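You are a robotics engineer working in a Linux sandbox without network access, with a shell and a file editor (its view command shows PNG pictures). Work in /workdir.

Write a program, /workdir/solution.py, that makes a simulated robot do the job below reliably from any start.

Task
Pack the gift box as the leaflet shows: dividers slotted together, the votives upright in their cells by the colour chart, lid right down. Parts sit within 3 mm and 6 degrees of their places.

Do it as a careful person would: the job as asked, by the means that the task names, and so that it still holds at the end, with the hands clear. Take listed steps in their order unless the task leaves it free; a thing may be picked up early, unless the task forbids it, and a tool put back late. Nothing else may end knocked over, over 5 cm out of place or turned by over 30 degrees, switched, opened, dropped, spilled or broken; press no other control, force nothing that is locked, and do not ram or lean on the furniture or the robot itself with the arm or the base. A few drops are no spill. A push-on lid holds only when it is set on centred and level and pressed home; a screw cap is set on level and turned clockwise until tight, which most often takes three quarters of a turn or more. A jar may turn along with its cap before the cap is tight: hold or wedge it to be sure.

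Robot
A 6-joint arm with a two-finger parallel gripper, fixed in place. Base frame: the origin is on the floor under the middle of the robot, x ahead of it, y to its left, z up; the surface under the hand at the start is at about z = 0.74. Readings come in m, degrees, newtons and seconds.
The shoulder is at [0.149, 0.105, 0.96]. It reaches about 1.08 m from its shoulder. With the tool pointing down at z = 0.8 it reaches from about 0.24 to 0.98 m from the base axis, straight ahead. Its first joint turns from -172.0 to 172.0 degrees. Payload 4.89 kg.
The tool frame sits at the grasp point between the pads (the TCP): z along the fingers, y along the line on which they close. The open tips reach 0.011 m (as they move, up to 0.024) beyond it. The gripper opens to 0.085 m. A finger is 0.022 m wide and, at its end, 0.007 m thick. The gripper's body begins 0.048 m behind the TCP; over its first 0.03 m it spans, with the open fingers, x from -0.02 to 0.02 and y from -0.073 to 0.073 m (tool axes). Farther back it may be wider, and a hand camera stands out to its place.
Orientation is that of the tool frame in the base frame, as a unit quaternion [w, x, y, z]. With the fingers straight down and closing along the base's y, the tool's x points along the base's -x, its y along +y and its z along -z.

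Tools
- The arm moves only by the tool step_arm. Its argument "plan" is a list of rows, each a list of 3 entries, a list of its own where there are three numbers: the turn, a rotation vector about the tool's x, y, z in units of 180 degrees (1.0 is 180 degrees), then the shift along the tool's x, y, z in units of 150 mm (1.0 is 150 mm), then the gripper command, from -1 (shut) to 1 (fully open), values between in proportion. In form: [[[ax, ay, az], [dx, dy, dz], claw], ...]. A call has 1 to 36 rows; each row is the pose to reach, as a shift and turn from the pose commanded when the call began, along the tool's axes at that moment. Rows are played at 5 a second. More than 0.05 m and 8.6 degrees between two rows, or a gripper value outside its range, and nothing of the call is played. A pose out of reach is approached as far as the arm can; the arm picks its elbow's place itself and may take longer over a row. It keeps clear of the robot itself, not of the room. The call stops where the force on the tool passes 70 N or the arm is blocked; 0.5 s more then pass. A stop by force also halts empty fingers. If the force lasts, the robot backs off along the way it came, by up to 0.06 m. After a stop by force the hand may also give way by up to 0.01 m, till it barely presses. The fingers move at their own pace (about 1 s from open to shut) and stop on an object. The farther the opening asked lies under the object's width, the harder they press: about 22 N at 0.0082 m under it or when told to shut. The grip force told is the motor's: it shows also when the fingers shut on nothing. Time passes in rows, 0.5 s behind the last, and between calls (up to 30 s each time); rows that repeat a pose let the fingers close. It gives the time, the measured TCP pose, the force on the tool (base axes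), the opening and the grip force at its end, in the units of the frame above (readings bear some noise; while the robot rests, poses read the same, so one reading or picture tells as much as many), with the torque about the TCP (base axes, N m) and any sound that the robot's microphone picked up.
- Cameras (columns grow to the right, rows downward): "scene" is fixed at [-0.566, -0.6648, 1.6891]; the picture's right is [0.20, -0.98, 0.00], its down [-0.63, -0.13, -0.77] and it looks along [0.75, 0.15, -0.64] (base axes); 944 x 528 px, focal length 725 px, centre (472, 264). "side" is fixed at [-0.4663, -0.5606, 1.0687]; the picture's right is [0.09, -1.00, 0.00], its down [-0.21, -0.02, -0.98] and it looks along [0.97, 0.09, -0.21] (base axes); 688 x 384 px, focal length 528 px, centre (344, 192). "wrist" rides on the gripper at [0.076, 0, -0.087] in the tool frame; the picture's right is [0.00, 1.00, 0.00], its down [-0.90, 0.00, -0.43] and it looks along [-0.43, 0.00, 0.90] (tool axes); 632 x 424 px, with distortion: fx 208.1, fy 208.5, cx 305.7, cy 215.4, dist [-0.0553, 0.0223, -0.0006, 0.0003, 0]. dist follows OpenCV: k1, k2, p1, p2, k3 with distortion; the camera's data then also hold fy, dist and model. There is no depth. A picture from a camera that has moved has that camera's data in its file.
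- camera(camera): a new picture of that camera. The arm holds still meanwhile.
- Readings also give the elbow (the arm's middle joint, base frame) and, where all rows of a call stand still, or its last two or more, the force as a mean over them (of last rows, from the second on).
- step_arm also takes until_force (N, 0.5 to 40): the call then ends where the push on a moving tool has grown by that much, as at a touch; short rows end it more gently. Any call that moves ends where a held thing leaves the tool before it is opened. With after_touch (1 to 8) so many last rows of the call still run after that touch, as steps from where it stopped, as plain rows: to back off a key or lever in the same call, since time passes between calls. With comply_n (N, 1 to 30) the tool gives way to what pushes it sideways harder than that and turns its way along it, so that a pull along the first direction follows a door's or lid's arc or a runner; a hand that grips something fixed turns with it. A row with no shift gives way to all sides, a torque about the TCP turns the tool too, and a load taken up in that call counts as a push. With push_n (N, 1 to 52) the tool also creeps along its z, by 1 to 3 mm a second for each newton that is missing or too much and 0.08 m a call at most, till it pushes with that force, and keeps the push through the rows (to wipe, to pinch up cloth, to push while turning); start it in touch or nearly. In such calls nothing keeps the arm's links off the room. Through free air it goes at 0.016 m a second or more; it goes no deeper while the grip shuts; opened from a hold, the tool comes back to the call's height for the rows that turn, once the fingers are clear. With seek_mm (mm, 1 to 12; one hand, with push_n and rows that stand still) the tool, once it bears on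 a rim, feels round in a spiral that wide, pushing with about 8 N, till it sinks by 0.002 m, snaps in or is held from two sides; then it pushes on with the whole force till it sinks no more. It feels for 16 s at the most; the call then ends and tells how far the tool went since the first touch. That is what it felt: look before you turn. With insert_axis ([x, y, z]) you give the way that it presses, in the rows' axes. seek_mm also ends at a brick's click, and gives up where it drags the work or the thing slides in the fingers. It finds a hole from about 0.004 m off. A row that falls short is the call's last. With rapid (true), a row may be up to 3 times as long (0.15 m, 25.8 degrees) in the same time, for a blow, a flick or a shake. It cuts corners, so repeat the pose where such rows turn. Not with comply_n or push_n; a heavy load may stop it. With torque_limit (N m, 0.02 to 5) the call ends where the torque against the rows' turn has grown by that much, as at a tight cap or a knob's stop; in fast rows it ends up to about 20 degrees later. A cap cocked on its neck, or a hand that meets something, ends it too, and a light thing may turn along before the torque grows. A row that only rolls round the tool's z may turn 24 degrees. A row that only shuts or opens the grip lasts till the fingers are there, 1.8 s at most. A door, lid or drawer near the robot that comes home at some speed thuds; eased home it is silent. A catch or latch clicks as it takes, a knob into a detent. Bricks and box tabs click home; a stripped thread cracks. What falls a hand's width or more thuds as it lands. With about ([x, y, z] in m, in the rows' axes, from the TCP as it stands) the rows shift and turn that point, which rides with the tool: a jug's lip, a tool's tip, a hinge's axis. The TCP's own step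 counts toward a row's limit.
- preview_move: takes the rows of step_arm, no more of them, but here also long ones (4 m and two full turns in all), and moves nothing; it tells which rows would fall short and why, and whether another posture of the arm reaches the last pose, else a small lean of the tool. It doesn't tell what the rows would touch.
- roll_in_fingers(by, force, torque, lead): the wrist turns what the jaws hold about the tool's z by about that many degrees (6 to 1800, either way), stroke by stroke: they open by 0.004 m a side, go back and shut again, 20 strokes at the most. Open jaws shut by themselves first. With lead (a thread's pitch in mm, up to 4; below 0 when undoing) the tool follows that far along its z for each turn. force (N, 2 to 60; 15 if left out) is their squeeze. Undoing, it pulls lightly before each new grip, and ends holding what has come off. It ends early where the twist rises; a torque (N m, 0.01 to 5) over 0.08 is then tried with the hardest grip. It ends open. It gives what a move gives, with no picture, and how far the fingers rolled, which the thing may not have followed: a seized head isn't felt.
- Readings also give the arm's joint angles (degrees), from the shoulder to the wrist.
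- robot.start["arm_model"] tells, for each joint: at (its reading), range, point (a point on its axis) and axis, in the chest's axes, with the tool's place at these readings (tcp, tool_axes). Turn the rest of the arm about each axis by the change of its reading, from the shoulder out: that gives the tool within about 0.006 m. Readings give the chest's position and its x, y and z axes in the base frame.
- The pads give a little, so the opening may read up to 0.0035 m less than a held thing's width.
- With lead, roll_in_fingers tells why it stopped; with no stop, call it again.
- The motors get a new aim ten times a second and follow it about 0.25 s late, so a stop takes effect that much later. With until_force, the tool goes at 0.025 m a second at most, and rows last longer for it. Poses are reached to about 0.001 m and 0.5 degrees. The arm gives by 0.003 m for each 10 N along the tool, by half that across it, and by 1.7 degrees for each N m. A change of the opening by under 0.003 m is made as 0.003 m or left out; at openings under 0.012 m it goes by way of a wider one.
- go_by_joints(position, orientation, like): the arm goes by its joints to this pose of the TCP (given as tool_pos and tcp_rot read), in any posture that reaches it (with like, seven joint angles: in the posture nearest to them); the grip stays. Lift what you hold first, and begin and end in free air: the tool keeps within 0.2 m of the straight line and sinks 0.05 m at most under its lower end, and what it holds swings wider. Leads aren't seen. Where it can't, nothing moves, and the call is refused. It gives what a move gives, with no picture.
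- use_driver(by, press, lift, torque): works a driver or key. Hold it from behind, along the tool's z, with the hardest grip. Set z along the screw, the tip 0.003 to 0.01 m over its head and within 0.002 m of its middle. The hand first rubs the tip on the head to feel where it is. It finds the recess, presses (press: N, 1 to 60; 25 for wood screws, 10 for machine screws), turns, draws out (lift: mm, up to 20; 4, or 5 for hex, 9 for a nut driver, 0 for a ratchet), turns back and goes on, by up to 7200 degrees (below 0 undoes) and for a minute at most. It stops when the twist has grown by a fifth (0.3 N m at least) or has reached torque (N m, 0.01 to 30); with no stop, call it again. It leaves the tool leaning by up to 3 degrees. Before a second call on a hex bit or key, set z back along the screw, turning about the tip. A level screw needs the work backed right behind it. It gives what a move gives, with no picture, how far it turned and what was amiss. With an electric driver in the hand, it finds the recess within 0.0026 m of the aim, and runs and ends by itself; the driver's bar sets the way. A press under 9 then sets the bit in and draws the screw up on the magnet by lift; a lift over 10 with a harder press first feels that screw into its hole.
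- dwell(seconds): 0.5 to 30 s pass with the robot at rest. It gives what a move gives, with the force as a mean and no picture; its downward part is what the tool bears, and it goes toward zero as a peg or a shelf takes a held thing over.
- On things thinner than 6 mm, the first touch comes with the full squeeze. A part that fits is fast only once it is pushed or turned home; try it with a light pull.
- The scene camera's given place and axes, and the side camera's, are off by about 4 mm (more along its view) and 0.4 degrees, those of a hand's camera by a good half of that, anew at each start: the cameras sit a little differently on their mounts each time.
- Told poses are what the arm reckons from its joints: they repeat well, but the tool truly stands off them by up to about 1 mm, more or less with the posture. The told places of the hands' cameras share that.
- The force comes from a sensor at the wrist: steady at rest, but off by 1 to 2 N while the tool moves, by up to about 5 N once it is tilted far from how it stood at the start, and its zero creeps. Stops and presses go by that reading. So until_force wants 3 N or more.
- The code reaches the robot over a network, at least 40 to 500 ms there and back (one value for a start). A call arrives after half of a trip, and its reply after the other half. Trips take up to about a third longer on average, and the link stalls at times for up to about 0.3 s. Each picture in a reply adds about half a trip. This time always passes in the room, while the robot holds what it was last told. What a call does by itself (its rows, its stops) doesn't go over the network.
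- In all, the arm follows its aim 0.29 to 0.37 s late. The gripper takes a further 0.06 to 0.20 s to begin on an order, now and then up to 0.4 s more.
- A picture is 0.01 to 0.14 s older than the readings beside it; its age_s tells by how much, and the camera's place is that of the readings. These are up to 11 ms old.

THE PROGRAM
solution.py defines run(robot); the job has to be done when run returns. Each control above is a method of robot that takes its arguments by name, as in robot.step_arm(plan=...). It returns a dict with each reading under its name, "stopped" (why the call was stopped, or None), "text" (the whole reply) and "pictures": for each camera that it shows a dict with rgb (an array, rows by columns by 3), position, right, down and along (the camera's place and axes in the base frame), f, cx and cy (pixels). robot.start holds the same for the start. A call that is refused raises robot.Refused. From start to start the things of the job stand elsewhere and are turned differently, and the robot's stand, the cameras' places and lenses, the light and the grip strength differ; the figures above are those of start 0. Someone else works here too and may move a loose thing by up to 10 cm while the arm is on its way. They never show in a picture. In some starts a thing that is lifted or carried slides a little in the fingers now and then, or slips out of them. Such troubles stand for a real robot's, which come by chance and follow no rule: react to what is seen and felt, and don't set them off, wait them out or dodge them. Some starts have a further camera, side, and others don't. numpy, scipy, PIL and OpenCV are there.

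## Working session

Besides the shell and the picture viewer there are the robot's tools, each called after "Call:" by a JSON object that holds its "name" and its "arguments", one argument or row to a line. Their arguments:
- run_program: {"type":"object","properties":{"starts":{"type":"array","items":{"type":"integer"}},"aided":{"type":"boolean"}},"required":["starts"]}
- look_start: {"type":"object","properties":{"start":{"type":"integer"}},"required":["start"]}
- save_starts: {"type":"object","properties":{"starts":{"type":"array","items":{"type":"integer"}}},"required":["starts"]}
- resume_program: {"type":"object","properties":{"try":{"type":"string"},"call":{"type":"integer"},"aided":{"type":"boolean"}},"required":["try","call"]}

Start 0 reads:
t: 0.0
tool_pos: [0.5424, -0.2333, 1.0753]
tcp_rot: [-0.001, 0.001, 1.0, 0.0]
contact_force: [0.0, 0.0, 0.0]
torque: [0.0, 0.0, 0.0]
gripper_width: 0.0851
gripper_force: 0.0
joint angles: [-40.2, 4.4, 0.0, 95.3, 99.6, 90.1, -40.1]
elbow: [0.0901, -0.016, 1.3842]
chest position: [0.0001, -0.0002, 0.96]
chest axes: [[1.0, -0.0002, 0.0], [0.0002, 1.0, 0.0], [0.0, 0.0, 1.0]]
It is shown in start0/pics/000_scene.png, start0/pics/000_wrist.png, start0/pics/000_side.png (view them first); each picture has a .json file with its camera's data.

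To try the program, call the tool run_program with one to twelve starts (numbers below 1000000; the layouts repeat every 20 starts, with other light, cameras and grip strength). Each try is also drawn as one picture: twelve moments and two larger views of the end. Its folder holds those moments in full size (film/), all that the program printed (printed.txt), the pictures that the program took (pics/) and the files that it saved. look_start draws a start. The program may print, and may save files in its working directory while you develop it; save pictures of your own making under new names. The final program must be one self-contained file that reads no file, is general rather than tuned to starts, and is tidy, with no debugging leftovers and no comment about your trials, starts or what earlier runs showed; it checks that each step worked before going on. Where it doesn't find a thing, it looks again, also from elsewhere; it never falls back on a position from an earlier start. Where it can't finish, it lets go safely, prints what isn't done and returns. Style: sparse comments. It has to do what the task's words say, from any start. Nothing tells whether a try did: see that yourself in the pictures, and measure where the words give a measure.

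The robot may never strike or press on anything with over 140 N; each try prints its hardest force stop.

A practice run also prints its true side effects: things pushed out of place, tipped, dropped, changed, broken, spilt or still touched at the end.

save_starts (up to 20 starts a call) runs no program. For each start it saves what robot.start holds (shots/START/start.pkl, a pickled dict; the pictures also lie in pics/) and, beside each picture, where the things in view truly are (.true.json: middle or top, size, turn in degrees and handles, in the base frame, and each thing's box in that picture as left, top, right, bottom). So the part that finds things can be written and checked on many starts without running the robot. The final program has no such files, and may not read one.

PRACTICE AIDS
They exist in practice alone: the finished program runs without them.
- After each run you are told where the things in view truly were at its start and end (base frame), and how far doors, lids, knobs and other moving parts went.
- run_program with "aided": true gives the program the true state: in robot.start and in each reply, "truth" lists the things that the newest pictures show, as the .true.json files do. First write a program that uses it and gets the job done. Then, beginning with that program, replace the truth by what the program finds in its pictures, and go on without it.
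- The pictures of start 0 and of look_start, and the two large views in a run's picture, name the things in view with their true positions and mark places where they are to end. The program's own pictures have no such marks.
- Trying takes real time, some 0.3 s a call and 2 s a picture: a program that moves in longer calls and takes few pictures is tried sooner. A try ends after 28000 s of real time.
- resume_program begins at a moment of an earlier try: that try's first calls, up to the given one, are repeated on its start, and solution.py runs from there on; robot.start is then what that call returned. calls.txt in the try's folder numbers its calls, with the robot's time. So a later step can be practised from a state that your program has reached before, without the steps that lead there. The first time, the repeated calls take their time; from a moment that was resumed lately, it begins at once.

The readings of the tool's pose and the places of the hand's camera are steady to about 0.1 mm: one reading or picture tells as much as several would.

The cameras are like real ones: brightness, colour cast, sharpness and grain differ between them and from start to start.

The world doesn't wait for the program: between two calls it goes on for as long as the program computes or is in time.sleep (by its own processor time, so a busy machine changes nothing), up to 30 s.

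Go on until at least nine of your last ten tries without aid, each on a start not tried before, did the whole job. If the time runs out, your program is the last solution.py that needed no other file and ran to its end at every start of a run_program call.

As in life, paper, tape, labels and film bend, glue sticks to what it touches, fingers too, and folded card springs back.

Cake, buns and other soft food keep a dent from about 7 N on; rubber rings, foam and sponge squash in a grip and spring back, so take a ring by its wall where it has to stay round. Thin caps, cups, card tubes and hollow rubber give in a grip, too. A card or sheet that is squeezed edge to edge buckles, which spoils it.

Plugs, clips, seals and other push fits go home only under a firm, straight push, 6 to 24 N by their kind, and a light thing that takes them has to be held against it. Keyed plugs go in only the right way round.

```bash
cd /workdir; ls -laR . | head -50; cat start0/pics/*.json; nproc; free -g; python3 -c "import cv2, scipy, numpy; print(cv2.__version__, scipy.__version__, numpy.__version__)"
```

```text
.:
total 16
drwxr-xr-x  4 agent agent 4096 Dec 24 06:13 .
drwxr-xr-x 22 root  root  4096 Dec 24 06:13 ..
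drwxr-xr-x  2 agent agent 4096 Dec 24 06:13 pics
drwxr-xr-x  3 agent agent 4096 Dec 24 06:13 start0

./pics:
total 8
drwxr-xr-x 2 agent agent 4096 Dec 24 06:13 .
drwxr-xr-x 4 agent agent 4096 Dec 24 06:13 ..

./start0:
total 12
drwxr-xr-x 3 agent agent 4096 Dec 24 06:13 .
drwxr-xr-x 4 agent agent 4096 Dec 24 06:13 ..
drwxr-xr-x 2 agent agent 4096 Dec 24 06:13 pics

./start0/pics:
total 1416
drwxr-xr-x 2 agent agent   4096 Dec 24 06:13 .
drwxr-xr-x 3 agent agent   4096 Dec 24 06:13 ..
-rw-r--r-- 1 agent agent    199 Jan  1  1970 000_scene.json
-rw-r--r-- 1 agent agent 657390 Jan  1  1970 000_scene.png
-rw-r--r-- 1 agent agent    197 Jan  1  1970 000_side.json
-rw-r--r-- 1 agent agent 380032 Jan  1  1970 000_side.png
-rw-r--r-- 1 agent agent    277 Jan  1  1970 000_wrist.json
-rw-r--r-- 1 agent agent 386071 Jan  1  1970 000_wrist.png
{"position": [-0.566, -0.6648, 1.6891], "right": [0.1971, -0.9804, 0.0], "down": [-0.6285, -0.1264, -0.7675], "along": [0.7524, 0.1513, -0.6411], "f": 725.3, "cx": 472.0, "cy": 264.0, "age_s": 0.096}{"position": [-0.4663, -0.5606, 1.0687], "right": [0.0903, -0.9959, 0.0], "down": [-0.211, -0.0191, -0.9773], "along": [0.9733, 0.0883, -0.2118], "f": 527.5, "cx": 344.0, "cy": 192.0, "age_s": 0.1}{"position": [0.4674, -0.2332, 1.1629], "right": [0.0027, 1.0, -0.0024], "down": [0.9035, -0.0014, 0.4286], "along": [0.4286, -0.0034, -0.9035], "f": 208.1, "cx": 305.7, "cy": 215.4, "fy": 208.5, "dist": [-0.0553, 0.0223, -0.0006, 0.0003, 0], "model": "radial", "age_s": 0.035}2
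               total        used        free      shared  buff/cache   available
Mem:               3           0           3           0           0           3
Swap:              0           0           0
4.12.0 1.16.1 2.3.5
```

View /workdir/start0/pics/000_scene.png

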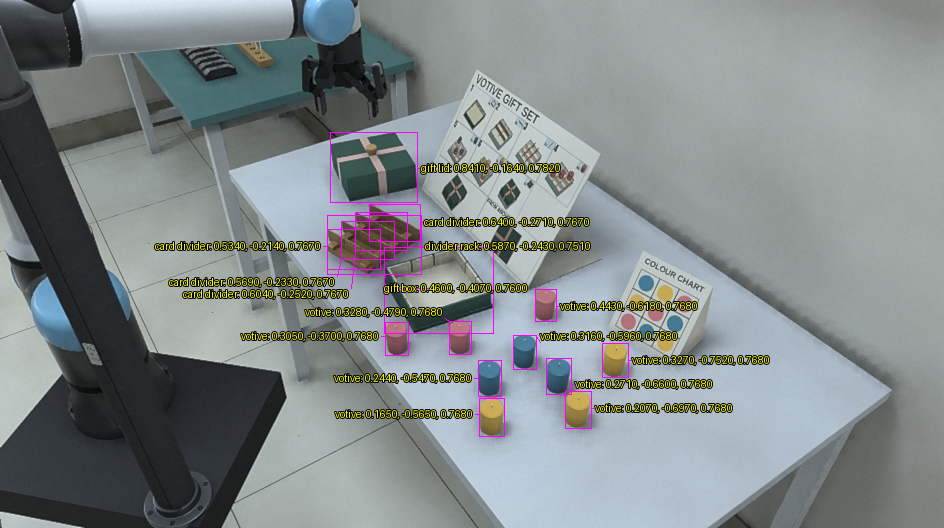

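View /workdir/start0/pics/000_wrist.png

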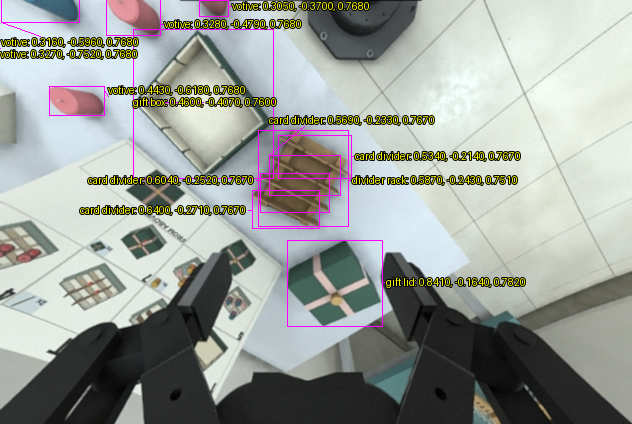

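View /workdir/start0/pics/000_side.png

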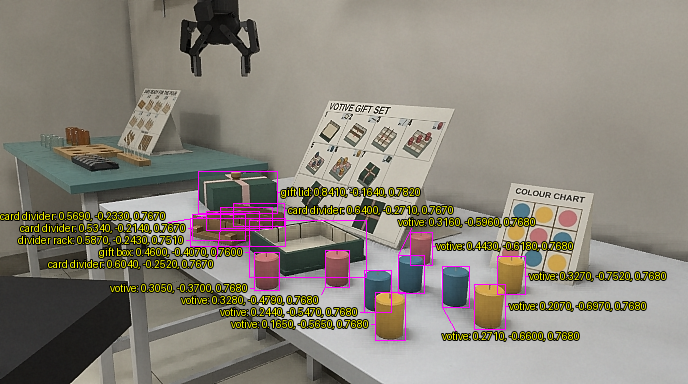

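Call:
{"name": "save_starts", "arguments": {
  "starts": [0,1,2,3,4,5,6,7,8,9,10,11,12,13,14,15,16,17,18,19]
}}

```text
shots/0: start.pkl, pics/000_scene.true.json, pics/000_wrist.true.json, pics/000_side.true.json
shots/1: start.pkl, pics/000_scene.true.json, pics/000_wrist.true.json, pics/000_side.true.json
shots/2: start.pkl, pics/000_scene.true.json, pics/000_wrist.true.json, pics/000_side.true.json
shots/3: start.pkl, pics/000_scene.true.json, pics/000_wrist.true.json, pics/000_side.true.json
shots/4: start.pkl, pics/000_scene.true.json, pics/000_wrist.true.json, pics/000_side.true.json
shots/5: start.pkl, pics/000_scene.true.json, pics/000_wrist.true.json, pics/000_side.true.json
shots/6: start.pkl, pics/000_scene.true.json, pics/000_wrist.true.json, pics/000_side.true.json
shots/7: start.pkl, pics/000_scene.true.json, pics/000_wrist.true.json, pics/000_side.true.json
shots/8: start.pkl, pics/000_scene.true.json, pics/000_wrist.true.json, pics/000_side.true.json
shots/9: start.pkl, pics/000_scene.true.json, pics/000_wrist.true.json, pics/000_side.true.json
shots/10: start.pkl, pics/000_scene.true.json, pics/000_wrist.true.json, pics/000_side.true.json
shots/11: start.pkl, pics/000_scene.true.json, pics/000_wrist.true.json, pics/000_side.true.json
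shots/12: start.pkl, pics/000_scene.true.json, pics/000_wrist.true.json, pics/000_side.true.json
shots/13: start.pkl, pics/000_scene.true.json, pics/000_wrist.true.json, pics/000_side.true.json
shots/14: start.pkl, pics/000_scene.true.json, pics/000_wrist.true.json, pics/000_side.true.json
shots/15: start.pkl, pics/000_scene.true.json, pics/000_wrist.true.json, pics/000_side.true.json
shots/16: start.pkl, pics/000_scene.true.json, pics/000_wrist.true.json, pics/000_side.true.json
shots/17: start.pkl, pics/000_scene.true.json, pics/000_wrist.true.json, pics/000_side.true.json
shots/18: start.pkl, pics/000_scene.true.json, pics/000_wrist.true.json, pics/000_side.true.json
shots/19: start.pkl, pics/000_scene.true.json, pics/000_wrist.true.json, pics/000_side.true.json
```

```bash
cd /workdir; ls shots shots/0 shots/0/* pics; cat shots/0/pics/*scene*.true.json
```

```text
shots/0/start.pkl

pics:

shots:
0
1
10
11
12
13
14
15
16
17
18
19
2
3
4
5
6
7
8
9

shots/0:
pics
start.pkl

shots/0/pics:
000_scene.json
000_scene.png
000_scene.true.json
000_side.json
000_side.png
000_side.true.json
000_wrist.json
000_wrist.png
000_wrist.true.json
{"time_s": 0.0, "things": [{"name": "gift box", "centre": [0.46, -0.407, 0.76], "size": [0.162, 0.162, 0.04], "yaw": -144.0, "tilt": 0, "foot_top_z": [0.74, 0.78], "box": [384, 247, 493, 333]}, {"name": "card divider", "centre": [0.534, -0.214, 0.767], "size": [0.148, 0.003, 0.03], "yaw": -118.0, "tilt": 0, "foot_top_z": [0.752, 0.782], "box": [327, 229, 380, 269]}, {"name": "card divider", "centre": [0.569, -0.233, 0.767], "size": [0.148, 0.003, 0.03], "yaw": -118.0, "tilt": 0, "foot_top_z": [0.752, 0.782], "box": [341, 221, 394, 259]}, {"name": "card divider", "centre": [0.604, -0.252, 0.767], "size": [0.148, 0.003, 0.03], "yaw": -118.0, "tilt":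 180, "foot_top_z": [0.752, 0.782], "box": [355, 212, 407, 250]}, {"name": "card divider", "centre": [0.64, -0.271, 0.767], "size": [0.148, 0.003, 0.03], "yaw": -118.0, "tilt": 180, "foot_top_z": [0.752, 0.782], "box": [369, 204, 420, 241]}, {"name": "votive", "centre": [0.305, -0.37, 0.768], "size": [0.039, 0.039, 0.056], "yaw": -127.0, "tilt": 0, "foot_top_z": [0.74, 0.796], "box": [385, 322, 408, 355]}, {"name": "votive", "centre": [0.328, -0.479, 0.768], "size": [0.039, 0.039, 0.056], "yaw": 71.0, "tilt": 0, "foot_top_z": [0.74, 0.796], "box": [449, 321, 471, 354]}, {"name": "votive", "centre": [0.443, -0.618, 0.768], "size": [0.039, 0.039, 0.056], "yaw": 114.0, "tilt": 0, "foot_top_z": [0.74, 0.796], "box": [535, 289, 556, 321]}, {"name": "votive", "centre": [0.244, -0.547, 0.768], "size": [0.039, 0.039, 0.056], "yaw": 35.0, "tilt": 0, "foot_top_z": [0.74, 0.796], "box": [478, 360, 501, 396]}, {"name": "votive", "centre": [0.316, -0.596, 0.768], "size": [0.039, 0.039, 0.056], "yaw": 55.0, "tilt": 0, "foot_top_z": [0.74, 0.796], "box": [513, 335, 536, 369]}, {"name": "votive", "centre": [0.271, -0.66, 0.768], "size": [0.039, 0.039, 0.056], "yaw": -171.0, "tilt": 0, "foot_top_z": [0.74, 0.796], "box": [546, 358, 571, 394]}, {"name": "votive", "centre": [0.165, -0.565, 0.768], "size": [0.039, 0.039, 0.056], "yaw": 159.0, "tilt": 0, "foot_top_z": [0.74, 0.796], "box": [479, 398, 504, 436]}, {"name": "votive", "centre": [0.207, -0.697, 0.768], "size": [0.039, 0.039, 0.056], "yaw": 175.0, "tilt": 0, "foot_top_z": [0.74, 0.796], "box": [565, 391, 591, 428]}, {"name": "votive", "centre": [0.327, -0.752, 0.768], "size": [0.039, 0.039, 0.056], "yaw": 95.0, "tilt": 0, "foot_top_z": [0.74, 0.796], "box": [602, 343, 628, 377]}, {"name": "gift lid", "centre": [0.841, -0.164, 0.782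], "size": [0.162, 0.162, 0.084], "yaw": 123.0, "tilt": 0, "foot_top_z": [0.74, 0.824], "box": [330, 132, 417, 202]}, {"name": "divider rack", "centre": [0.587, -0.243, 0.751], "size": [0.12, 0.16, 0.022], "yaw": -118.0, "tilt": 0, "foot_top_z": [0.74, 0.762], "box": [327, 215, 421, 274]}]}
```

```bash
cd /workdir; cat > dump.py <<'E'
import pickle, json, numpy as np
s=pickle.load(open('shots/0/start.pkl','rb'))
for k,v in s.items():
    if k=='pictures':
        for c,p in v.items(): print(c,{a:(b if a!='rgb' else b.shape) for a,b in p.items()})
    else: print(k,':',v)
for i in range(20):
    s=pickle.load(open(f'shots/{i}/start.pkl','rb'))
    t=json.load(open(f'shots/{i}/pics/000_scene.true.json'))
    print('---',i,s['tool_pos'],s['tcp_rot'],s.get('chest position'),{c:(p['rgb'].shape,p['f'],np.round(p['position'],2)) for c,p in s['pictures'].items()})
    for th in t['things']:
        if th['name']!='votive': print('  ',th['name'],th['centre'],th['size'],th['yaw'],th['tilt'])
    v=[th for th in t['things'] if th['name']=='votive']
    print('   votives',len(v),v[0]['size'],[th['centre'][:2] for th in v])
E
python3 dump.py
```

```text
stopped : None
text : t: 0.0
tool_pos: [0.5424, -0.2333, 1.0753]
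tcp_rot: [-0.001, 0.001, 1.0, 0.0]
contact_force: [0.0, 0.0, 0.0]
torque: [0.0, 0.0, 0.0]
gripper_width: 0.0851
gripper_force: 0.0
joint angles: [-40.2, 4.4, 0.0, 95.3, 99.6, 90.1, -40.1]
elbow: [0.0901, -0.016, 1.3842]
chest position: [0.0001, -0.0002, 0.96]
chest axes: [[1.0, -0.0002, 0.0], [0.0002, 1.0, 0.0], [0.0, 0.0, 1.0]]
t : 0.0
tool_pos : [0.5424, -0.2333, 1.0753]
tcp_rot : [-0.001, 0.001, 1.0, 0.0]
contact_force : [0.0, 0.0, 0.0]
torque : [0.0, 0.0, 0.0]
gripper_width : 0.0851
gripper_force : 0.0
joint angles : [-40.2, 4.4, 0.0, 95.3, 99.6, 90.1, -40.1]
elbow : [0.0901, -0.016, 1.3842]
chest position : [0.0001, -0.0002, 0.96]
chest axes : [[1.0, -0.0002, 0.0], [0.0002, 1.0, 0.0], [0.0, 0.0, 1.0]]
scene {'position': array([-0.566 , -0.6648,  1.6891]), 'right': array([ 0.1971, -0.9804,  0.    ]), 'down': array([-0.6285, -0.1264, -0.7675]), 'along': array([ 0.7524,  0.1513, -0.6411]), 'f': 725.3, 'cx': 472.0, 'cy': 264.0, 'age_s': 0.096, 'rgb': (528, 944, 3)}
wrist {'position': array([ 0.4674, -0.2332,  1.1629]), 'right': array([ 0.0027,  1.    , -0.0024]), 'down': array([ 0.9035, -0.0014,  0.4286]), 'along': array([ 0.4286, -0.0034, -0.9035]), 'f': 208.1, 'cx': 305.7, 'cy': 215.4, 'fy': 208.5, 'dist': array([-0.0553,  0.0223, -0.0006,  0.0003,  0.    ]), 'model': 'radial', 'age_s': 0.035, 'rgb': (424, 632, 3)}
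side {'position': array([-0.4663, -0.5606,  1.0687]), 'right': array([ 0.0903, -0.9959,  0.    ]), 'down': array([-0.211 , -0.0191, -0.9773]), 'along': array([ 0.9733,  0.0883, -0.2118]), 'f': 527.5, 'cx': 344.0, 'cy': 192.0, 'age_s': 0.1, 'rgb': (384, 688, 3)}
arm_model : {'at': [-40.23, 4.43, 0.0, 95.28, 99.64, 90.08, -40.14], 'range': [[-170.0, 170.0], [-95.0, 112.0], [0.0, 0.0], [2.0, 164.0], [-66.0, 273.0], [-170.0, 170.0], [-175.0, 175.0]], 'point': [[0.06, 0.0, 0.0], [0.1491, 0.1054, 0.0], [0.1491, 0.1054, 0.0], [0.0896, -0.0158, 0.4237], [0.3845, -0.2654, 0.3577], [0.4666, -0.1685, 0.3577], [0.5427, -0.2331, 0.2575]], 'axis': [[0.0, 0.0, 1.0], [0.6459, 0.7634, 0.0], [0.0, 0.0, 0.0], [0.6459, 0.7634, 0.0], [-0.6459, -0.7634, 0.0], [-0.7634, 0.6459, 0.0011], [-0.0017, -0.0003, -1.0]], 'slides': [False, False, False, False, False, False, False], 'tcp': [0.5425, -0.2331, 0.1155], 'tool_axes': [[-1.0, 0.0017, 0.0017], [0.0017, 1.0, -0.0003], [-0.0017, -0.0003, -1.0]]}
--- 0 [0.5424, -0.2333, 1.0753] [-0.001, 0.001, 1.0, 0.0] [0.0001, -0.0002, 0.96] {'scene': ((528, 944, 3), 725.3, array([-0.57, -0.66,  1.69])), 'wrist': ((424, 632, 3), 208.1, array([ 0.47, -0.23,  1.16])), 'side': ((384, 688, 3), 527.5, array([-0.47, -0.56,  1.07]))}
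   gift box [0.46, -0.407, 0.76] [0.162, 0.162, 0.04] -144.0 0
   card divider [0.534, -0.214, 0.767] [0.148, 0.003, 0.03] -118.0 0
   card divider [0.569, -0.233, 0.767] [0.148, 0.003, 0.03] -118.0 0
   card divider [0.604, -0.252, 0.767] [0.148, 0.003, 0.03] -118.0 180
   card divider [0.64, -0.271, 0.767] [0.148, 0.003, 0.03] -118.0 180
   gift lid [0.841, -0.164, 0.782] [0.162, 0.162, 0.084] 123.0 0
   divider rack [0.587, -0.243, 0.751] [0.12, 0.16, 0.022] -118.0 0
   votives 9 [0.039, 0.039, 0.056] [[0.305, -0.37], [0.328, -0.479], [0.443, -0.618], [0.244, -0.547], [0.316, -0.596], [0.271, -0.66], [0.165, -0.565], [0.207, -0.697], [0.327, -0.752]]
--- 1 [0.5573, -0.2288, 1.0144] [0.0, 0.0, 1.0, 0.0] [-0.0, 0.0001, 0.96] {'scene': ((528, 944, 3), 725.3, array([-0.72, -0.49,  1.68])), 'wrist': ((424, 632, 3), 208.1, array([ 0.48, -0.23,  1.1 ])), 'side': ((384, 688, 3), 527.5, array([-0.85, -0.82,  1.17]))}
   gift box [0.372, -0.367, 0.76] [0.162, 0.162, 0.04] 72.0 0
   card divider [0.516, -0.163, 0.767] [0.148, 0.003, 0.03] -153.0 0
   card divider [0.534, -0.199, 0.767] [0.148, 0.003, 0.03] -153.0 0
   card divider [0.553, -0.234, 0.767] [0.148, 0.003, 0.03] -153.0 180
   card divider [0.571, -0.27, 0.767] [0.148, 0.003, 0.03] -153.0 180
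   gift lid [0.702, -0.037, 0.782] [0.162, 0.162, 0.084] 86.0 0
   divider rack [0.544, -0.216, 0.751] [0.12, 0.16, 0.022] -153.0 0
   votives 9 [0.039, 0.039, 0.056] [[0.199, -0.425], [0.435, -0.526], [0.397, -0.609], [0.138, -0.523], [0.246, -0.557], [0.199, -0.613], [0.067, -0.745], [0.157, -0.703], [0.32, -0.764]]
--- 2 [0.5499, 0.0199, 1.0634] [0.0, 0.0, 1.0, 0.0] [-0.0, 0.0001, 0.9602] {'scene': ((528, 944, 3), 623.0, array([-0.18, -0.58,  1.45])), 'wrist': ((424, 632, 3), 208.1, array([0.47, 0.02, 1.15])), 'side': ((384, 688, 3), 527.5, array([0.55, 0.69, 1.16]))}
   gift box [0.518, -0.307, 0.76] [0.162, 0.162, 0.04] -137.0 0
   card divider [0.643, -0.144, 0.767] [0.148, 0.003, 0.03] -147.0 0
   card divider [0.665, -0.177, 0.767] [0.148, 0.003, 0.03] -147.0 0
   card divider [0.687, -0.211, 0.767] [0.148, 0.003, 0.03] -147.0 180
   card divider [0.709, -0.244, 0.767] [0.148, 0.003, 0.03] -147.0 180
   gift lid [0.856, -0.055, 0.782] [0.162, 0.162, 0.084] -86.0 0
   divider rack [0.676, -0.194, 0.751] [0.12, 0.16, 0.022] -147.0 0
   votives 9 [0.039, 0.039, 0.056] [[0.398, -0.21], [0.399, -0.438], [0.472, -0.499], [0.331, -0.317], [0.308, -0.483], [0.352, -0.55], [0.189, -0.421], [0.258, -0.588], [0.378, -0.621]]
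--- 3 [0.1256, -0.6003, 1.0849] [-0.001, 0.0, 1.0, 0.0] [-0.0001, 0.0, 0.96] {'scene': ((528, 944, 3), 530.9, array([0.51, 0.36, 1.77])), 'wrist': ((424, 632, 3), 208.1, array([ 0.05, -0.6 ,  1.17])), 'side': ((384, 688, 3), 527.5, array([-0.48, -0.49,  1.28]))}
   gift box [0.452, -0.311, 0.76] [0.162, 0.162, 0.04] -135.0 0
   card divider [0.588, -0.192, 0.767] [0.148, 0.003, 0.03] -138.0 0
   card divider [0.614, -0.222, 0.767] [0.148, 0.003, 0.03] -138.0 0
   card divider [0.641, -0.251, 0.767] [0.148, 0.003, 0.03] -138.0 180
   card divider [0.667, -0.281, 0.767] [0.148, 0.003, 0.03] -138.0 180
   gift lid [0.775, -0.011, 0.782] [0.162, 0.162, 0.084] 111.0 0
   votives 9 [0.039, 0.039, 0.056] [[0.223, -0.393], [0.35, -0.239], [0.449, -0.483], [0.189, -0.445], [0.344, -0.453], [0.286, -0.52], [0.158, -0.601], [0.115, -0.495], [0.233, -0.673]]
--- 4 [0.1517, -0.5047, 0.9874] [0.0, 0.0, 1.0, 0.0] [-0.0, 0.0001, 0.9599] {'scene': ((528, 944, 3), 712.3, array([0.62, 0.47, 2.  ])), 'wrist': ((424, 632, 3), 208.1, array([ 0.08, -0.5 ,  1.07])), 'side': ((384, 688, 3), 527.5, array([-0.36, -0.49,  1.28]))}
   gift box [0.434, -0.297, 0.76] [0.162, 0.162, 0.04] -125.0 0
   card divider [0.514, -0.117, 0.767] [0.148, 0.003, 0.03] -109.0 0
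   card divider [0.552, -0.13, 0.767] [0.148, 0.003, 0.03] -109.0 0
   card divider [0.589, -0.143, 0.767] [0.148, 0.003, 0.03] -109.0 180
   card divider [0.627, -0.157, 0.767] [0.148, 0.003, 0.03] -109.0 180
   gift lid [0.783, -0.022, 0.782] [0.162, 0.162, 0.084] -78.0 0
   votives 9 [0.039, 0.039, 0.056] [[0.242, -0.399], [0.312, -0.42], [0.463, -0.462], [0.19, -0.479], [0.373, -0.516], [0.345, -0.588], [0.104, -0.514], [0.167, -0.597], [0.264, -0.568]]
--- 5 [0.3121, -0.446, 1.0426] [0.0, 0.0, 1.0, 0.0] [0.0, 0.0001, 0.96] {'scene': ((528, 944, 3), 609.8, array([ 1.2 , -0.1 ,  1.48])), 'wrist': ((424, 632, 3), 208.1, array([ 0.24, -0.45,  1.13])), 'side': ((384, 688, 3), 498.6, array([-0.47, -0.54,  1.19]))}
   gift box [0.461, -0.317, 0.76] [0.162, 0.162, 0.04] 30.0 0
   card divider [0.506, -0.051, 0.767] [0.148, 0.003, 0.03] -142.0 0
   card divider [0.531, -0.083, 0.767] [0.148, 0.003, 0.03] -142.0 0
   card divider [0.556, -0.114, 0.767] [0.148, 0.003, 0.03] -142.0 180
   card divider [0.58, -0.146, 0.767] [0.148, 0.003, 0.03] -142.0 180
   gift lid [0.815, -0.091, 0.782] [0.162, 0.162, 0.084] -140.0 0
   colour chart [0.35, -0.711, 0.809] [0.14, 0.1, 0.139] -124.0 0
   votives 9 [0.039, 0.039, 0.056] [[0.207, -0.359], [0.32, -0.456], [0.421, -0.492], [0.154, -0.433], [0.271, -0.341], [0.386, -0.558], [0.081, -0.567], [0.182, -0.551], [0.258, -0.655]]
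--- 6 [-0.0072, -0.6027, 1.0737] [0.0, 0.001, 1.0, 0.001] [-0.0001, -0.0, 0.9601] {'scene': ((528, 944, 3), 644.3, array([0.52, 0.48, 1.52])), 'wrist': ((424, 632, 3), 208.1, array([-0.08, -0.6 ,  1.16])), 'side': ((384, 688, 3), 527.5, array([-0.36, -0.86,  1.21]))}
   gift box [0.504, -0.424, 0.76] [0.162, 0.162, 0.04] 64.0 0
   card divider [0.65, -0.224, 0.767] [0.148, 0.003, 0.03] -152.0 0
   card divider [0.669, -0.26, 0.767] [0.148, 0.003, 0.03] -152.0 0
   card divider [0.688, -0.295, 0.767] [0.148, 0.003, 0.03] -152.0 180
   card divider [0.707, -0.33, 0.767] [0.148, 0.003, 0.03] -152.0 180
   gift lid [0.858, -0.113, 0.782] [0.162, 0.162, 0.084] -99.0 0
   votives 9 [0.039, 0.039, 0.056] [[0.314, -0.46], [0.441, -0.568], [0.484, -0.62], [0.236, -0.505], [0.375, -0.524], [0.427, -0.739], [0.233, -0.599], [0.242, -0.731], [0.353, -0.692]]
--- 7 [0.4861, -0.408, 1.0203] [-0.001, 0.0, 1.0, -0.001] [0.0, -0.0, 0.9602] {'scene': ((528, 944, 3), 725.3, array([0.37, 0.71, 1.68])), 'wrist': ((424, 632, 3), 208.1, array([ 0.41, -0.41,  1.11])), 'side': ((384, 688, 3), 515.6, array([-0.26, -0.81,  1.13]))}
   gift box [0.587, -0.408, 0.76] [0.162, 0.162, 0.04] -133.0 0
   card divider [0.692, -0.235, 0.767] [0.148, 0.003, 0.03] -147.0 0
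   card divider [0.714, -0.268, 0.767] [0.148, 0.003, 0.03] -147.0 0
   card divider [0.736, -0.302, 0.767] [0.148, 0.003, 0.03] -147.0 180
   card divider [0.758, -0.335, 0.767] [0.148, 0.003, 0.03] -147.0 180
   gift lid [0.96, -0.189, 0.782] [0.162, 0.162, 0.084] -132.0 0
   divider rack [0.725, -0.285, 0.751] [0.12, 0.16, 0.022] -147.0 0
   votives 9 [0.039, 0.039, 0.056] [[0.424, -0.36], [0.408, -0.458], [0.536, -0.546], [0.308, -0.507], [0.403, -0.574], [0.486, -0.63], [0.233, -0.68], [0.342, -0.661], [0.403, -0.73]]
--- 8 [0.2124, -0.5167, 1.0797] [0.0, 0.0, 1.0, 0.001] [0.0001, 0.0, 0.9601] {'scene': ((528, 944, 3), 607.0, array([0.5 , 0.33, 1.72])), 'wrist': ((424, 632, 3), 208.1, array([ 0.14, -0.52,  1.17])), 'side': ((384, 688, 3), 527.5, array([-0.52, -0.52,  1.16]))}
   gift box [0.354, -0.313, 0.76] [0.162, 0.162, 0.04] -2.0 0
   card divider [0.465, -0.115, 0.767] [0.148, 0.003, 0.03] -127.0 0
   card divider [0.497, -0.139, 0.767] [0.148, 0.003, 0.03] -127.0 0
   card divider [0.529, -0.163, 0.767] [0.148, 0.003, 0.03] -127.0 180
   card divider [0.561, -0.187, 0.767] [0.148, 0.003, 0.03] -127.0 180
   gift lid [0.775, -0.075, 0.782] [0.162, 0.162, 0.084] 142.0 0
   colour chart [0.29, -0.767, 0.809] [0.14, 0.1, 0.139] -139.0 0
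   votives 9 [0.039, 0.039, 0.056] [[0.202, -0.376], [0.241, -0.461], [0.309, -0.507], [0.141, -0.414], [0.25, -0.577], [0.332, -0.626], [0.177, -0.514], [0.084, -0.476], [0.122, -0.552]]
--- 9 [0.0326, -0.5643, 1.0002] [0.0, 0.001, 1.0, 0.0] [-0.0, 0.0001, 0.9599] {'scene': ((528, 944, 3), 522.0, array([1.06, 0.25, 1.46])), 'wrist': ((424, 632, 3), 208.1, array([-0.04, -0.56,  1.09])), 'side': ((384, 688, 3), 527.5, array([-0.44, -0.29,  1.2 ]))}
   gift box [0.445, -0.329, 0.76] [0.162, 0.162, 0.04] 63.0 0
   card divider [0.508, -0.097, 0.767] [0.148, 0.003, 0.03] -141.0 0
   card divider [0.533, -0.128, 0.767] [0.148, 0.003, 0.03] -141.0 0
   card divider [0.558, -0.159, 0.767] [0.148, 0.003, 0.03] -141.0 180
   card divider [0.583, -0.19, 0.767] [0.148, 0.003, 0.03] -141.0 180
   gift lid [0.822, -0.074, 0.782] [0.162, 0.162, 0.084] 134.0 0
   votives 9 [0.039, 0.039, 0.056] [[0.298, -0.411], [0.366, -0.476], [0.436, -0.568], [0.233, -0.462], [0.272, -0.585], [0.35, -0.626], [0.14, -0.542], [0.202, -0.683], [0.286, -0.695]]
--- 10 [0.2335, -0.5292, 0.9993] [0.0, 0.0, 1.0, 0.0] [0.0002, -0.0001, 0.9598] {'scene': ((528, 944, 3), 544.6, array([0.93, 0.56, 1.48])), 'wrist': ((424, 632, 3), 208.1, array([ 0.16, -0.53,  1.09])), 'side': ((384, 688, 3), 513.5, array([-0.38, -0.54,  1.28]))}
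   gift box [0.448, -0.226, 0.76] [0.162, 0.162, 0.04] -157.0 0
   card divider [0.65, -0.082, 0.767] [0.148, 0.003, 0.03] -144.0 0
   card divider [0.674, -0.114, 0.767] [0.148, 0.003, 0.03] -144.0 0
   card divider [0.697, -0.146, 0.767] [0.148, 0.003, 0.03] -144.0 180
   card divider [0.721, -0.178, 0.767] [0.148, 0.003, 0.03] -144.0 180
   gift lid [0.848, 0.049, 0.782] [0.162, 0.162, 0.084] 175.0 0
   colour chart [0.384, -0.667, 0.809] [0.14, 0.1, 0.139] -154.0 0
   votives 9 [0.039, 0.039, 0.056] [[0.267, -0.327], [0.372, -0.363], [0.517, -0.402], [0.221, -0.403], [0.326, -0.466], [0.421, -0.436], [0.157, -0.497], [0.258, -0.538], [0.239, -0.615]]
--- 11 [0.5604, 0.0188, 1.0209] [0.001, 0.0, 1.0, 0.0] [0.0001, 0.0001, 0.96] {'scene': ((528, 944, 3), 707.8, array([ 0.02, -0.28,  1.73])), 'wrist': ((424, 632, 3), 208.1, array([0.48, 0.02, 1.11])), 'side': ((384, 688, 3), 527.5, array([-0.31, -0.54,  1.16]))}
   gift box [0.606, -0.364, 0.76] [0.162, 0.162, 0.04] -54.0 0
   card divider [0.692, -0.189, 0.767] [0.148, 0.003, 0.03] -135.0 0
   card divider [0.72, -0.217, 0.767] [0.148, 0.003, 0.03] -135.0 0
   card divider [0.748, -0.245, 0.767] [0.148, 0.003, 0.03] -135.0 180
   card divider [0.777, -0.274, 0.767] [0.148, 0.003, 0.03] -135.0 180
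   gift lid [0.891, 0.037, 0.782] [0.162, 0.162, 0.084] -61.0 0
   divider rack [0.734, -0.231, 0.751] [0.12, 0.16, 0.022] -135.0 0
   votives 9 [0.039, 0.039, 0.056] [[0.381, -0.357], [0.46, -0.495], [0.594, -0.551], [0.338, -0.444], [0.391, -0.528], [0.48, -0.629], [0.288, -0.529], [0.313, -0.605], [0.39, -0.677]]
--- 12 [0.1744, -0.5347, 1.0204] [0.0, 0.0, 1.0, 0.0] [-0.0, -0.0002, 0.96] {'scene': ((528, 944, 3), 694.0, array([0.49, 0.53, 1.47])), 'wrist': ((424, 632, 3), 208.1, array([ 0.1 , -0.53,  1.11])), 'side': ((384, 688, 3), 527.5, array([-0.81, -0.64,  1.38]))}
   gift box [0.416, -0.362, 0.76] [0.162, 0.162, 0.04] 139.0 0
   card divider [0.48, -0.169, 0.767] [0.148, 0.003, 0.03] -129.0 0
   card divider [0.511, -0.194, 0.767] [0.148, 0.003, 0.03] -129.0 0
   card divider [0.542, -0.219, 0.767] [0.148, 0.003, 0.03] -129.0 180
   card divider [0.573, -0.245, 0.767] [0.148, 0.003, 0.03] -129.0 180
   gift lid [0.769, -0.1, 0.782] [0.162, 0.162, 0.084] -95.0 0
   colour chart [0.37, -0.778, 0.809] [0.14, 0.1, 0.139] -130.0 0
   votives 9 [0.039, 0.039, 0.056] [[0.234, -0.438], [0.358, -0.499], [0.357, -0.594], [0.201, -0.349], [0.149, -0.481], [0.291, -0.54], [0.034, -0.614], [0.201, -0.529], [0.285, -0.709]]
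--- 13 [0.241, -0.3604, 1.0399] [0.001, 0.001, 1.0, -0.001] [-0.0001, 0.0002, 0.9598] {'scene': ((528, 944, 3), 522.3, array([ 0.21, -0.88,  1.65])), 'wrist': ((424, 632, 3), 208.1, array([ 0.17, -0.36,  1.13])), 'side': ((384, 688, 3), 527.5, array([-0.42, -0.47,  1.08]))}
   gift box [0.506, -0.323, 0.76] [0.162, 0.162, 0.04] -130.0 0
   card divider [0.541, -0.09, 0.767] [0.148, 0.003, 0.03] -127.0 0
   card divider [0.574, -0.113, 0.767] [0.148, 0.003, 0.03] -127.0 0
   card divider [0.606, -0.137, 0.767] [0.148, 0.003, 0.03] -127.0 180
   card divider [0.638, -0.161, 0.767] [0.148, 0.003, 0.03] -127.0 180
   gift lid [0.883, -0.037, 0.782] [0.162, 0.162, 0.084] -77.0 0
   votives 9 [0.039, 0.039, 0.056] [[0.289, -0.312], [0.35, -0.411], [0.42, -0.451], [0.261, -0.45], [0.354, -0.499], [0.472, -0.611], [0.224, -0.518], [0.225, -0.676], [0.351, -0.623]]
--- 14 [-0.1063, -0.7682, 1.0357] [0.001, 0.001, 1.0, 0.001] [0.0001, -0.0, 0.96] {'scene': ((528, 944, 3), 611.0, array([ 0.04, -1.21,  1.51])), 'wrist': ((424, 632, 3), 208.1, array([-0.18, -0.77,  1.12])), 'side': ((384, 688, 3), 527.5, array([-0.54, -0.85,  1.27]))}
   gift box [0.361, -0.398, 0.76] [0.162, 0.162, 0.04] 72.0 0
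   card divider [0.489, -0.224, 0.767] [0.148, 0.003, 0.03] -106.0 0
   card divider [0.527, -0.236, 0.767] [0.148, 0.003, 0.03] -106.0 0
   card divider [0.566, -0.247, 0.767] [0.148, 0.003, 0.03] -106.0 180
   card divider [0.604, -0.258, 0.767] [0.148, 0.003, 0.03] -106.0 180
   gift lid [0.756, -0.073, 0.782] [0.162, 0.162, 0.084] -167.0 0
   votives 9 [0.039, 0.039, 0.056] [[0.168, -0.424], [0.225, -0.488], [0.298, -0.637], [0.093, -0.545], [0.286, -0.543], [0.216, -0.577], [0.089, -0.676], [0.161, -0.656], [0.192, -0.746]]
--- 15 [0.4191, -0.2106, 1.0527] [-0.002, 0.0, 1.0, -0.001] [0.0001, 0.0, 0.96] {'scene': ((528, 944, 3), 615.8, array([ 1.25, -0.05,  1.62])), 'wrist': ((424, 632, 3), 208.1, array([ 0.34, -0.21,  1.14])), 'side': ((384, 688, 3), 492.1, array([0.75, 0.66, 1.26]))}
   gift box [0.54, -0.31, 0.76] [0.162, 0.162, 0.04] 138.0 0
   card divider [0.637, -0.11, 0.767] [0.148, 0.003, 0.03] -154.0 0
   card divider [0.654, -0.146, 0.767] [0.148, 0.003, 0.03] -154.0 0
   card divider [0.672, -0.182, 0.767] [0.148, 0.003, 0.03] -154.0 180
   card divider [0.69, -0.218, 0.767] [0.148, 0.003, 0.03] -154.0 180
   gift lid [0.832, 0.014, 0.782] [0.162, 0.162, 0.084] 167.0 0
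   divider rack [0.663, -0.164, 0.751] [0.12, 0.16, 0.022] -154.0 0
   votives 9 [0.039, 0.039, 0.056] [[0.42, -0.412], [0.458, -0.485], [0.516, -0.62], [0.318, -0.397], [0.284, -0.489], [0.427, -0.546], [0.216, -0.451], [0.291, -0.603], [0.365, -0.642]]
--- 16 [0.1057, -0.4403, 1.0231] [0.0, 0.001, 1.0, 0.0] [0.0001, -0.0002, 0.9598] {'scene': ((528, 944, 3), 686.7, array([0.93, 0.58, 1.89])), 'wrist': ((424, 632, 3), 208.1, array([ 0.03, -0.44,  1.11])), 'side': ((384, 688, 3), 527.5, array([-0.45, -0.48,  1.2 ]))}
   gift box [0.49, -0.306, 0.76] [0.162, 0.162, 0.04] -141.0 0
   card divider [0.544, -0.095, 0.767] [0.148, 0.003, 0.03] -136.0 0
   card divider [0.572, -0.124, 0.767] [0.148, 0.003, 0.03] -136.0 0
   card divider [0.6, -0.153, 0.767] [0.148, 0.003, 0.03] -136.0 180
   card divider [0.628, -0.181, 0.767] [0.148, 0.003, 0.03] -136.0 180
   gift lid [0.803, -0.017, 0.782] [0.162, 0.162, 0.084] -99.0 0
   votives 9 [0.039, 0.039, 0.056] [[0.259, -0.385], [0.314, -0.447], [0.438, -0.445], [0.224, -0.549], [0.316, -0.552], [0.402, -0.574], [0.19, -0.413], [0.254, -0.602], [0.203, -0.673]]
--- 17 [0.4441, -0.337, 1.0845] [0.0, 0.0, 1.0, 0.0] [-0.0001, 0.0001, 0.9602] {'scene': ((528, 944, 3), 620.2, array([-0.09, -0.69,  1.53])), 'wrist': ((424, 632, 3), 208.1, array([ 0.37, -0.34,  1.17])), 'side': ((384, 688, 3), 527.5, array([-0.64, -0.71,  1.24]))}
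   gift box [0.533, -0.327, 0.76] [0.162, 0.162, 0.04] 42.0 0
   card divider [0.663, -0.113, 0.767] [0.148, 0.003, 0.03] -153.0 0
   card divider [0.682, -0.149, 0.767] [0.148, 0.003, 0.03] -153.0 0
   card divider [0.7, -0.184, 0.767] [0.148, 0.003, 0.03] -153.0 180
   card divider [0.719, -0.22, 0.767] [0.148, 0.003, 0.03] -153.0 180
   gift lid [0.908, -0.027, 0.782] [0.162, 0.162, 0.084] -67.0 0
   votives 9 [0.039, 0.039, 0.056] [[0.339, -0.369], [0.448, -0.424], [0.586, -0.461], [0.284, -0.454], [0.393, -0.471], [0.464, -0.536], [0.215, -0.543], [0.297, -0.642], [0.402, -0.573]]
--- 18 [0.2929, -0.5553, 1.0834] [0.0, 0.0, 1.0, 0.0] [0.0001, 0.0, 0.9601] {'scene': ((528, 944, 3), 537.0, array([ 0.41, -1.06,  1.6 ])), 'wrist': ((424, 632, 3), 208.1, array([ 0.22, -0.55,  1.17])), 'side': ((384, 688, 3), 527.5, array([-0.6 , -0.83,  1.37]))}
   gift box [0.592, -0.454, 0.76] [0.162, 0.162, 0.04] -130.0 0
   card divider [0.647, -0.208, 0.767] [0.148, 0.003, 0.03] -135.0 0
   card divider [0.675, -0.236, 0.767] [0.148, 0.003, 0.03] -135.0 0
   card divider [0.704, -0.265, 0.767] [0.148, 0.003, 0.03] -135.0 180
   card divider [0.732, -0.293, 0.767] [0.148, 0.003, 0.03] -135.0 180
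   gift lid [0.936, -0.187, 0.782] [0.162, 0.162, 0.084] -65.0 0
   votives 9 [0.039, 0.039, 0.056] [[0.377, -0.469], [0.441, -0.588], [0.484, -0.53], [0.302, -0.423], [0.317, -0.585], [0.491, -0.629], [0.192, -0.556], [0.248, -0.615], [0.298, -0.767]]
--- 19 [0.4819, -0.1342, 1.0089] [-0.001, 0.0, 1.0, 0.001] [-0.0, 0.0001, 0.96] {'scene': ((528, 944, 3), 580.8, array([-0.09, -0.48,  1.77])), 'wrist': ((424, 632, 3), 208.1, array([ 0.41, -0.13,  1.1 ])), 'side': ((384, 688, 3), 527.5, array([0.64, 0.69, 1.21]))}
   gift box [0.451, -0.384, 0.76] [0.162, 0.162, 0.04] 137.0 0
   card divider [0.487, -0.119, 0.767] [0.148, 0.003, 0.03] -130.0 0
   card divider [0.517, -0.145, 0.767] [0.148, 0.003, 0.03] -130.0 0
   card divider [0.548, -0.171, 0.767] [0.148, 0.003, 0.03] -130.0 180
   card divider [0.579, -0.196, 0.767] [0.148, 0.003, 0.03] -130.0 180
   gift lid [0.861, -0.112, 0.782] [0.162, 0.162, 0.084] 154.0 0
   divider rack [0.533, -0.158, 0.751] [0.12, 0.16, 0.022] -130.0 0
   votives 9 [0.039, 0.039, 0.056] [[0.287, -0.442], [0.518, -0.525], [0.36, -0.531], [0.231, -0.47], [0.172, -0.514], [0.282, -0.582], [0.072, -0.531], [0.308, -0.679], [0.263, -0.745]]
```

```bash
cd /workdir; python3 -c "
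import cv2,numpy as np
for k in range(0,20,4):
    ims=[cv2.resize(cv2.imread(f'shots/{i}/pics/000_scene.png'),(944,528)) for i in range(k,k+4)]
    cv2.imwrite(f'pics/m{k}.png',np.vstack([np.hstack(ims[:2]),np.hstack(ims[2:])]))
im=cv2.imread('shots/0/pics/000_side.png')
cv2.imwrite('pics/side0.png',cv2.resize(im[90:350,170:620],None,fx=4,fy=4,interpolation=cv2.INTER_CUBIC))
"
```

```text
(no output)
```

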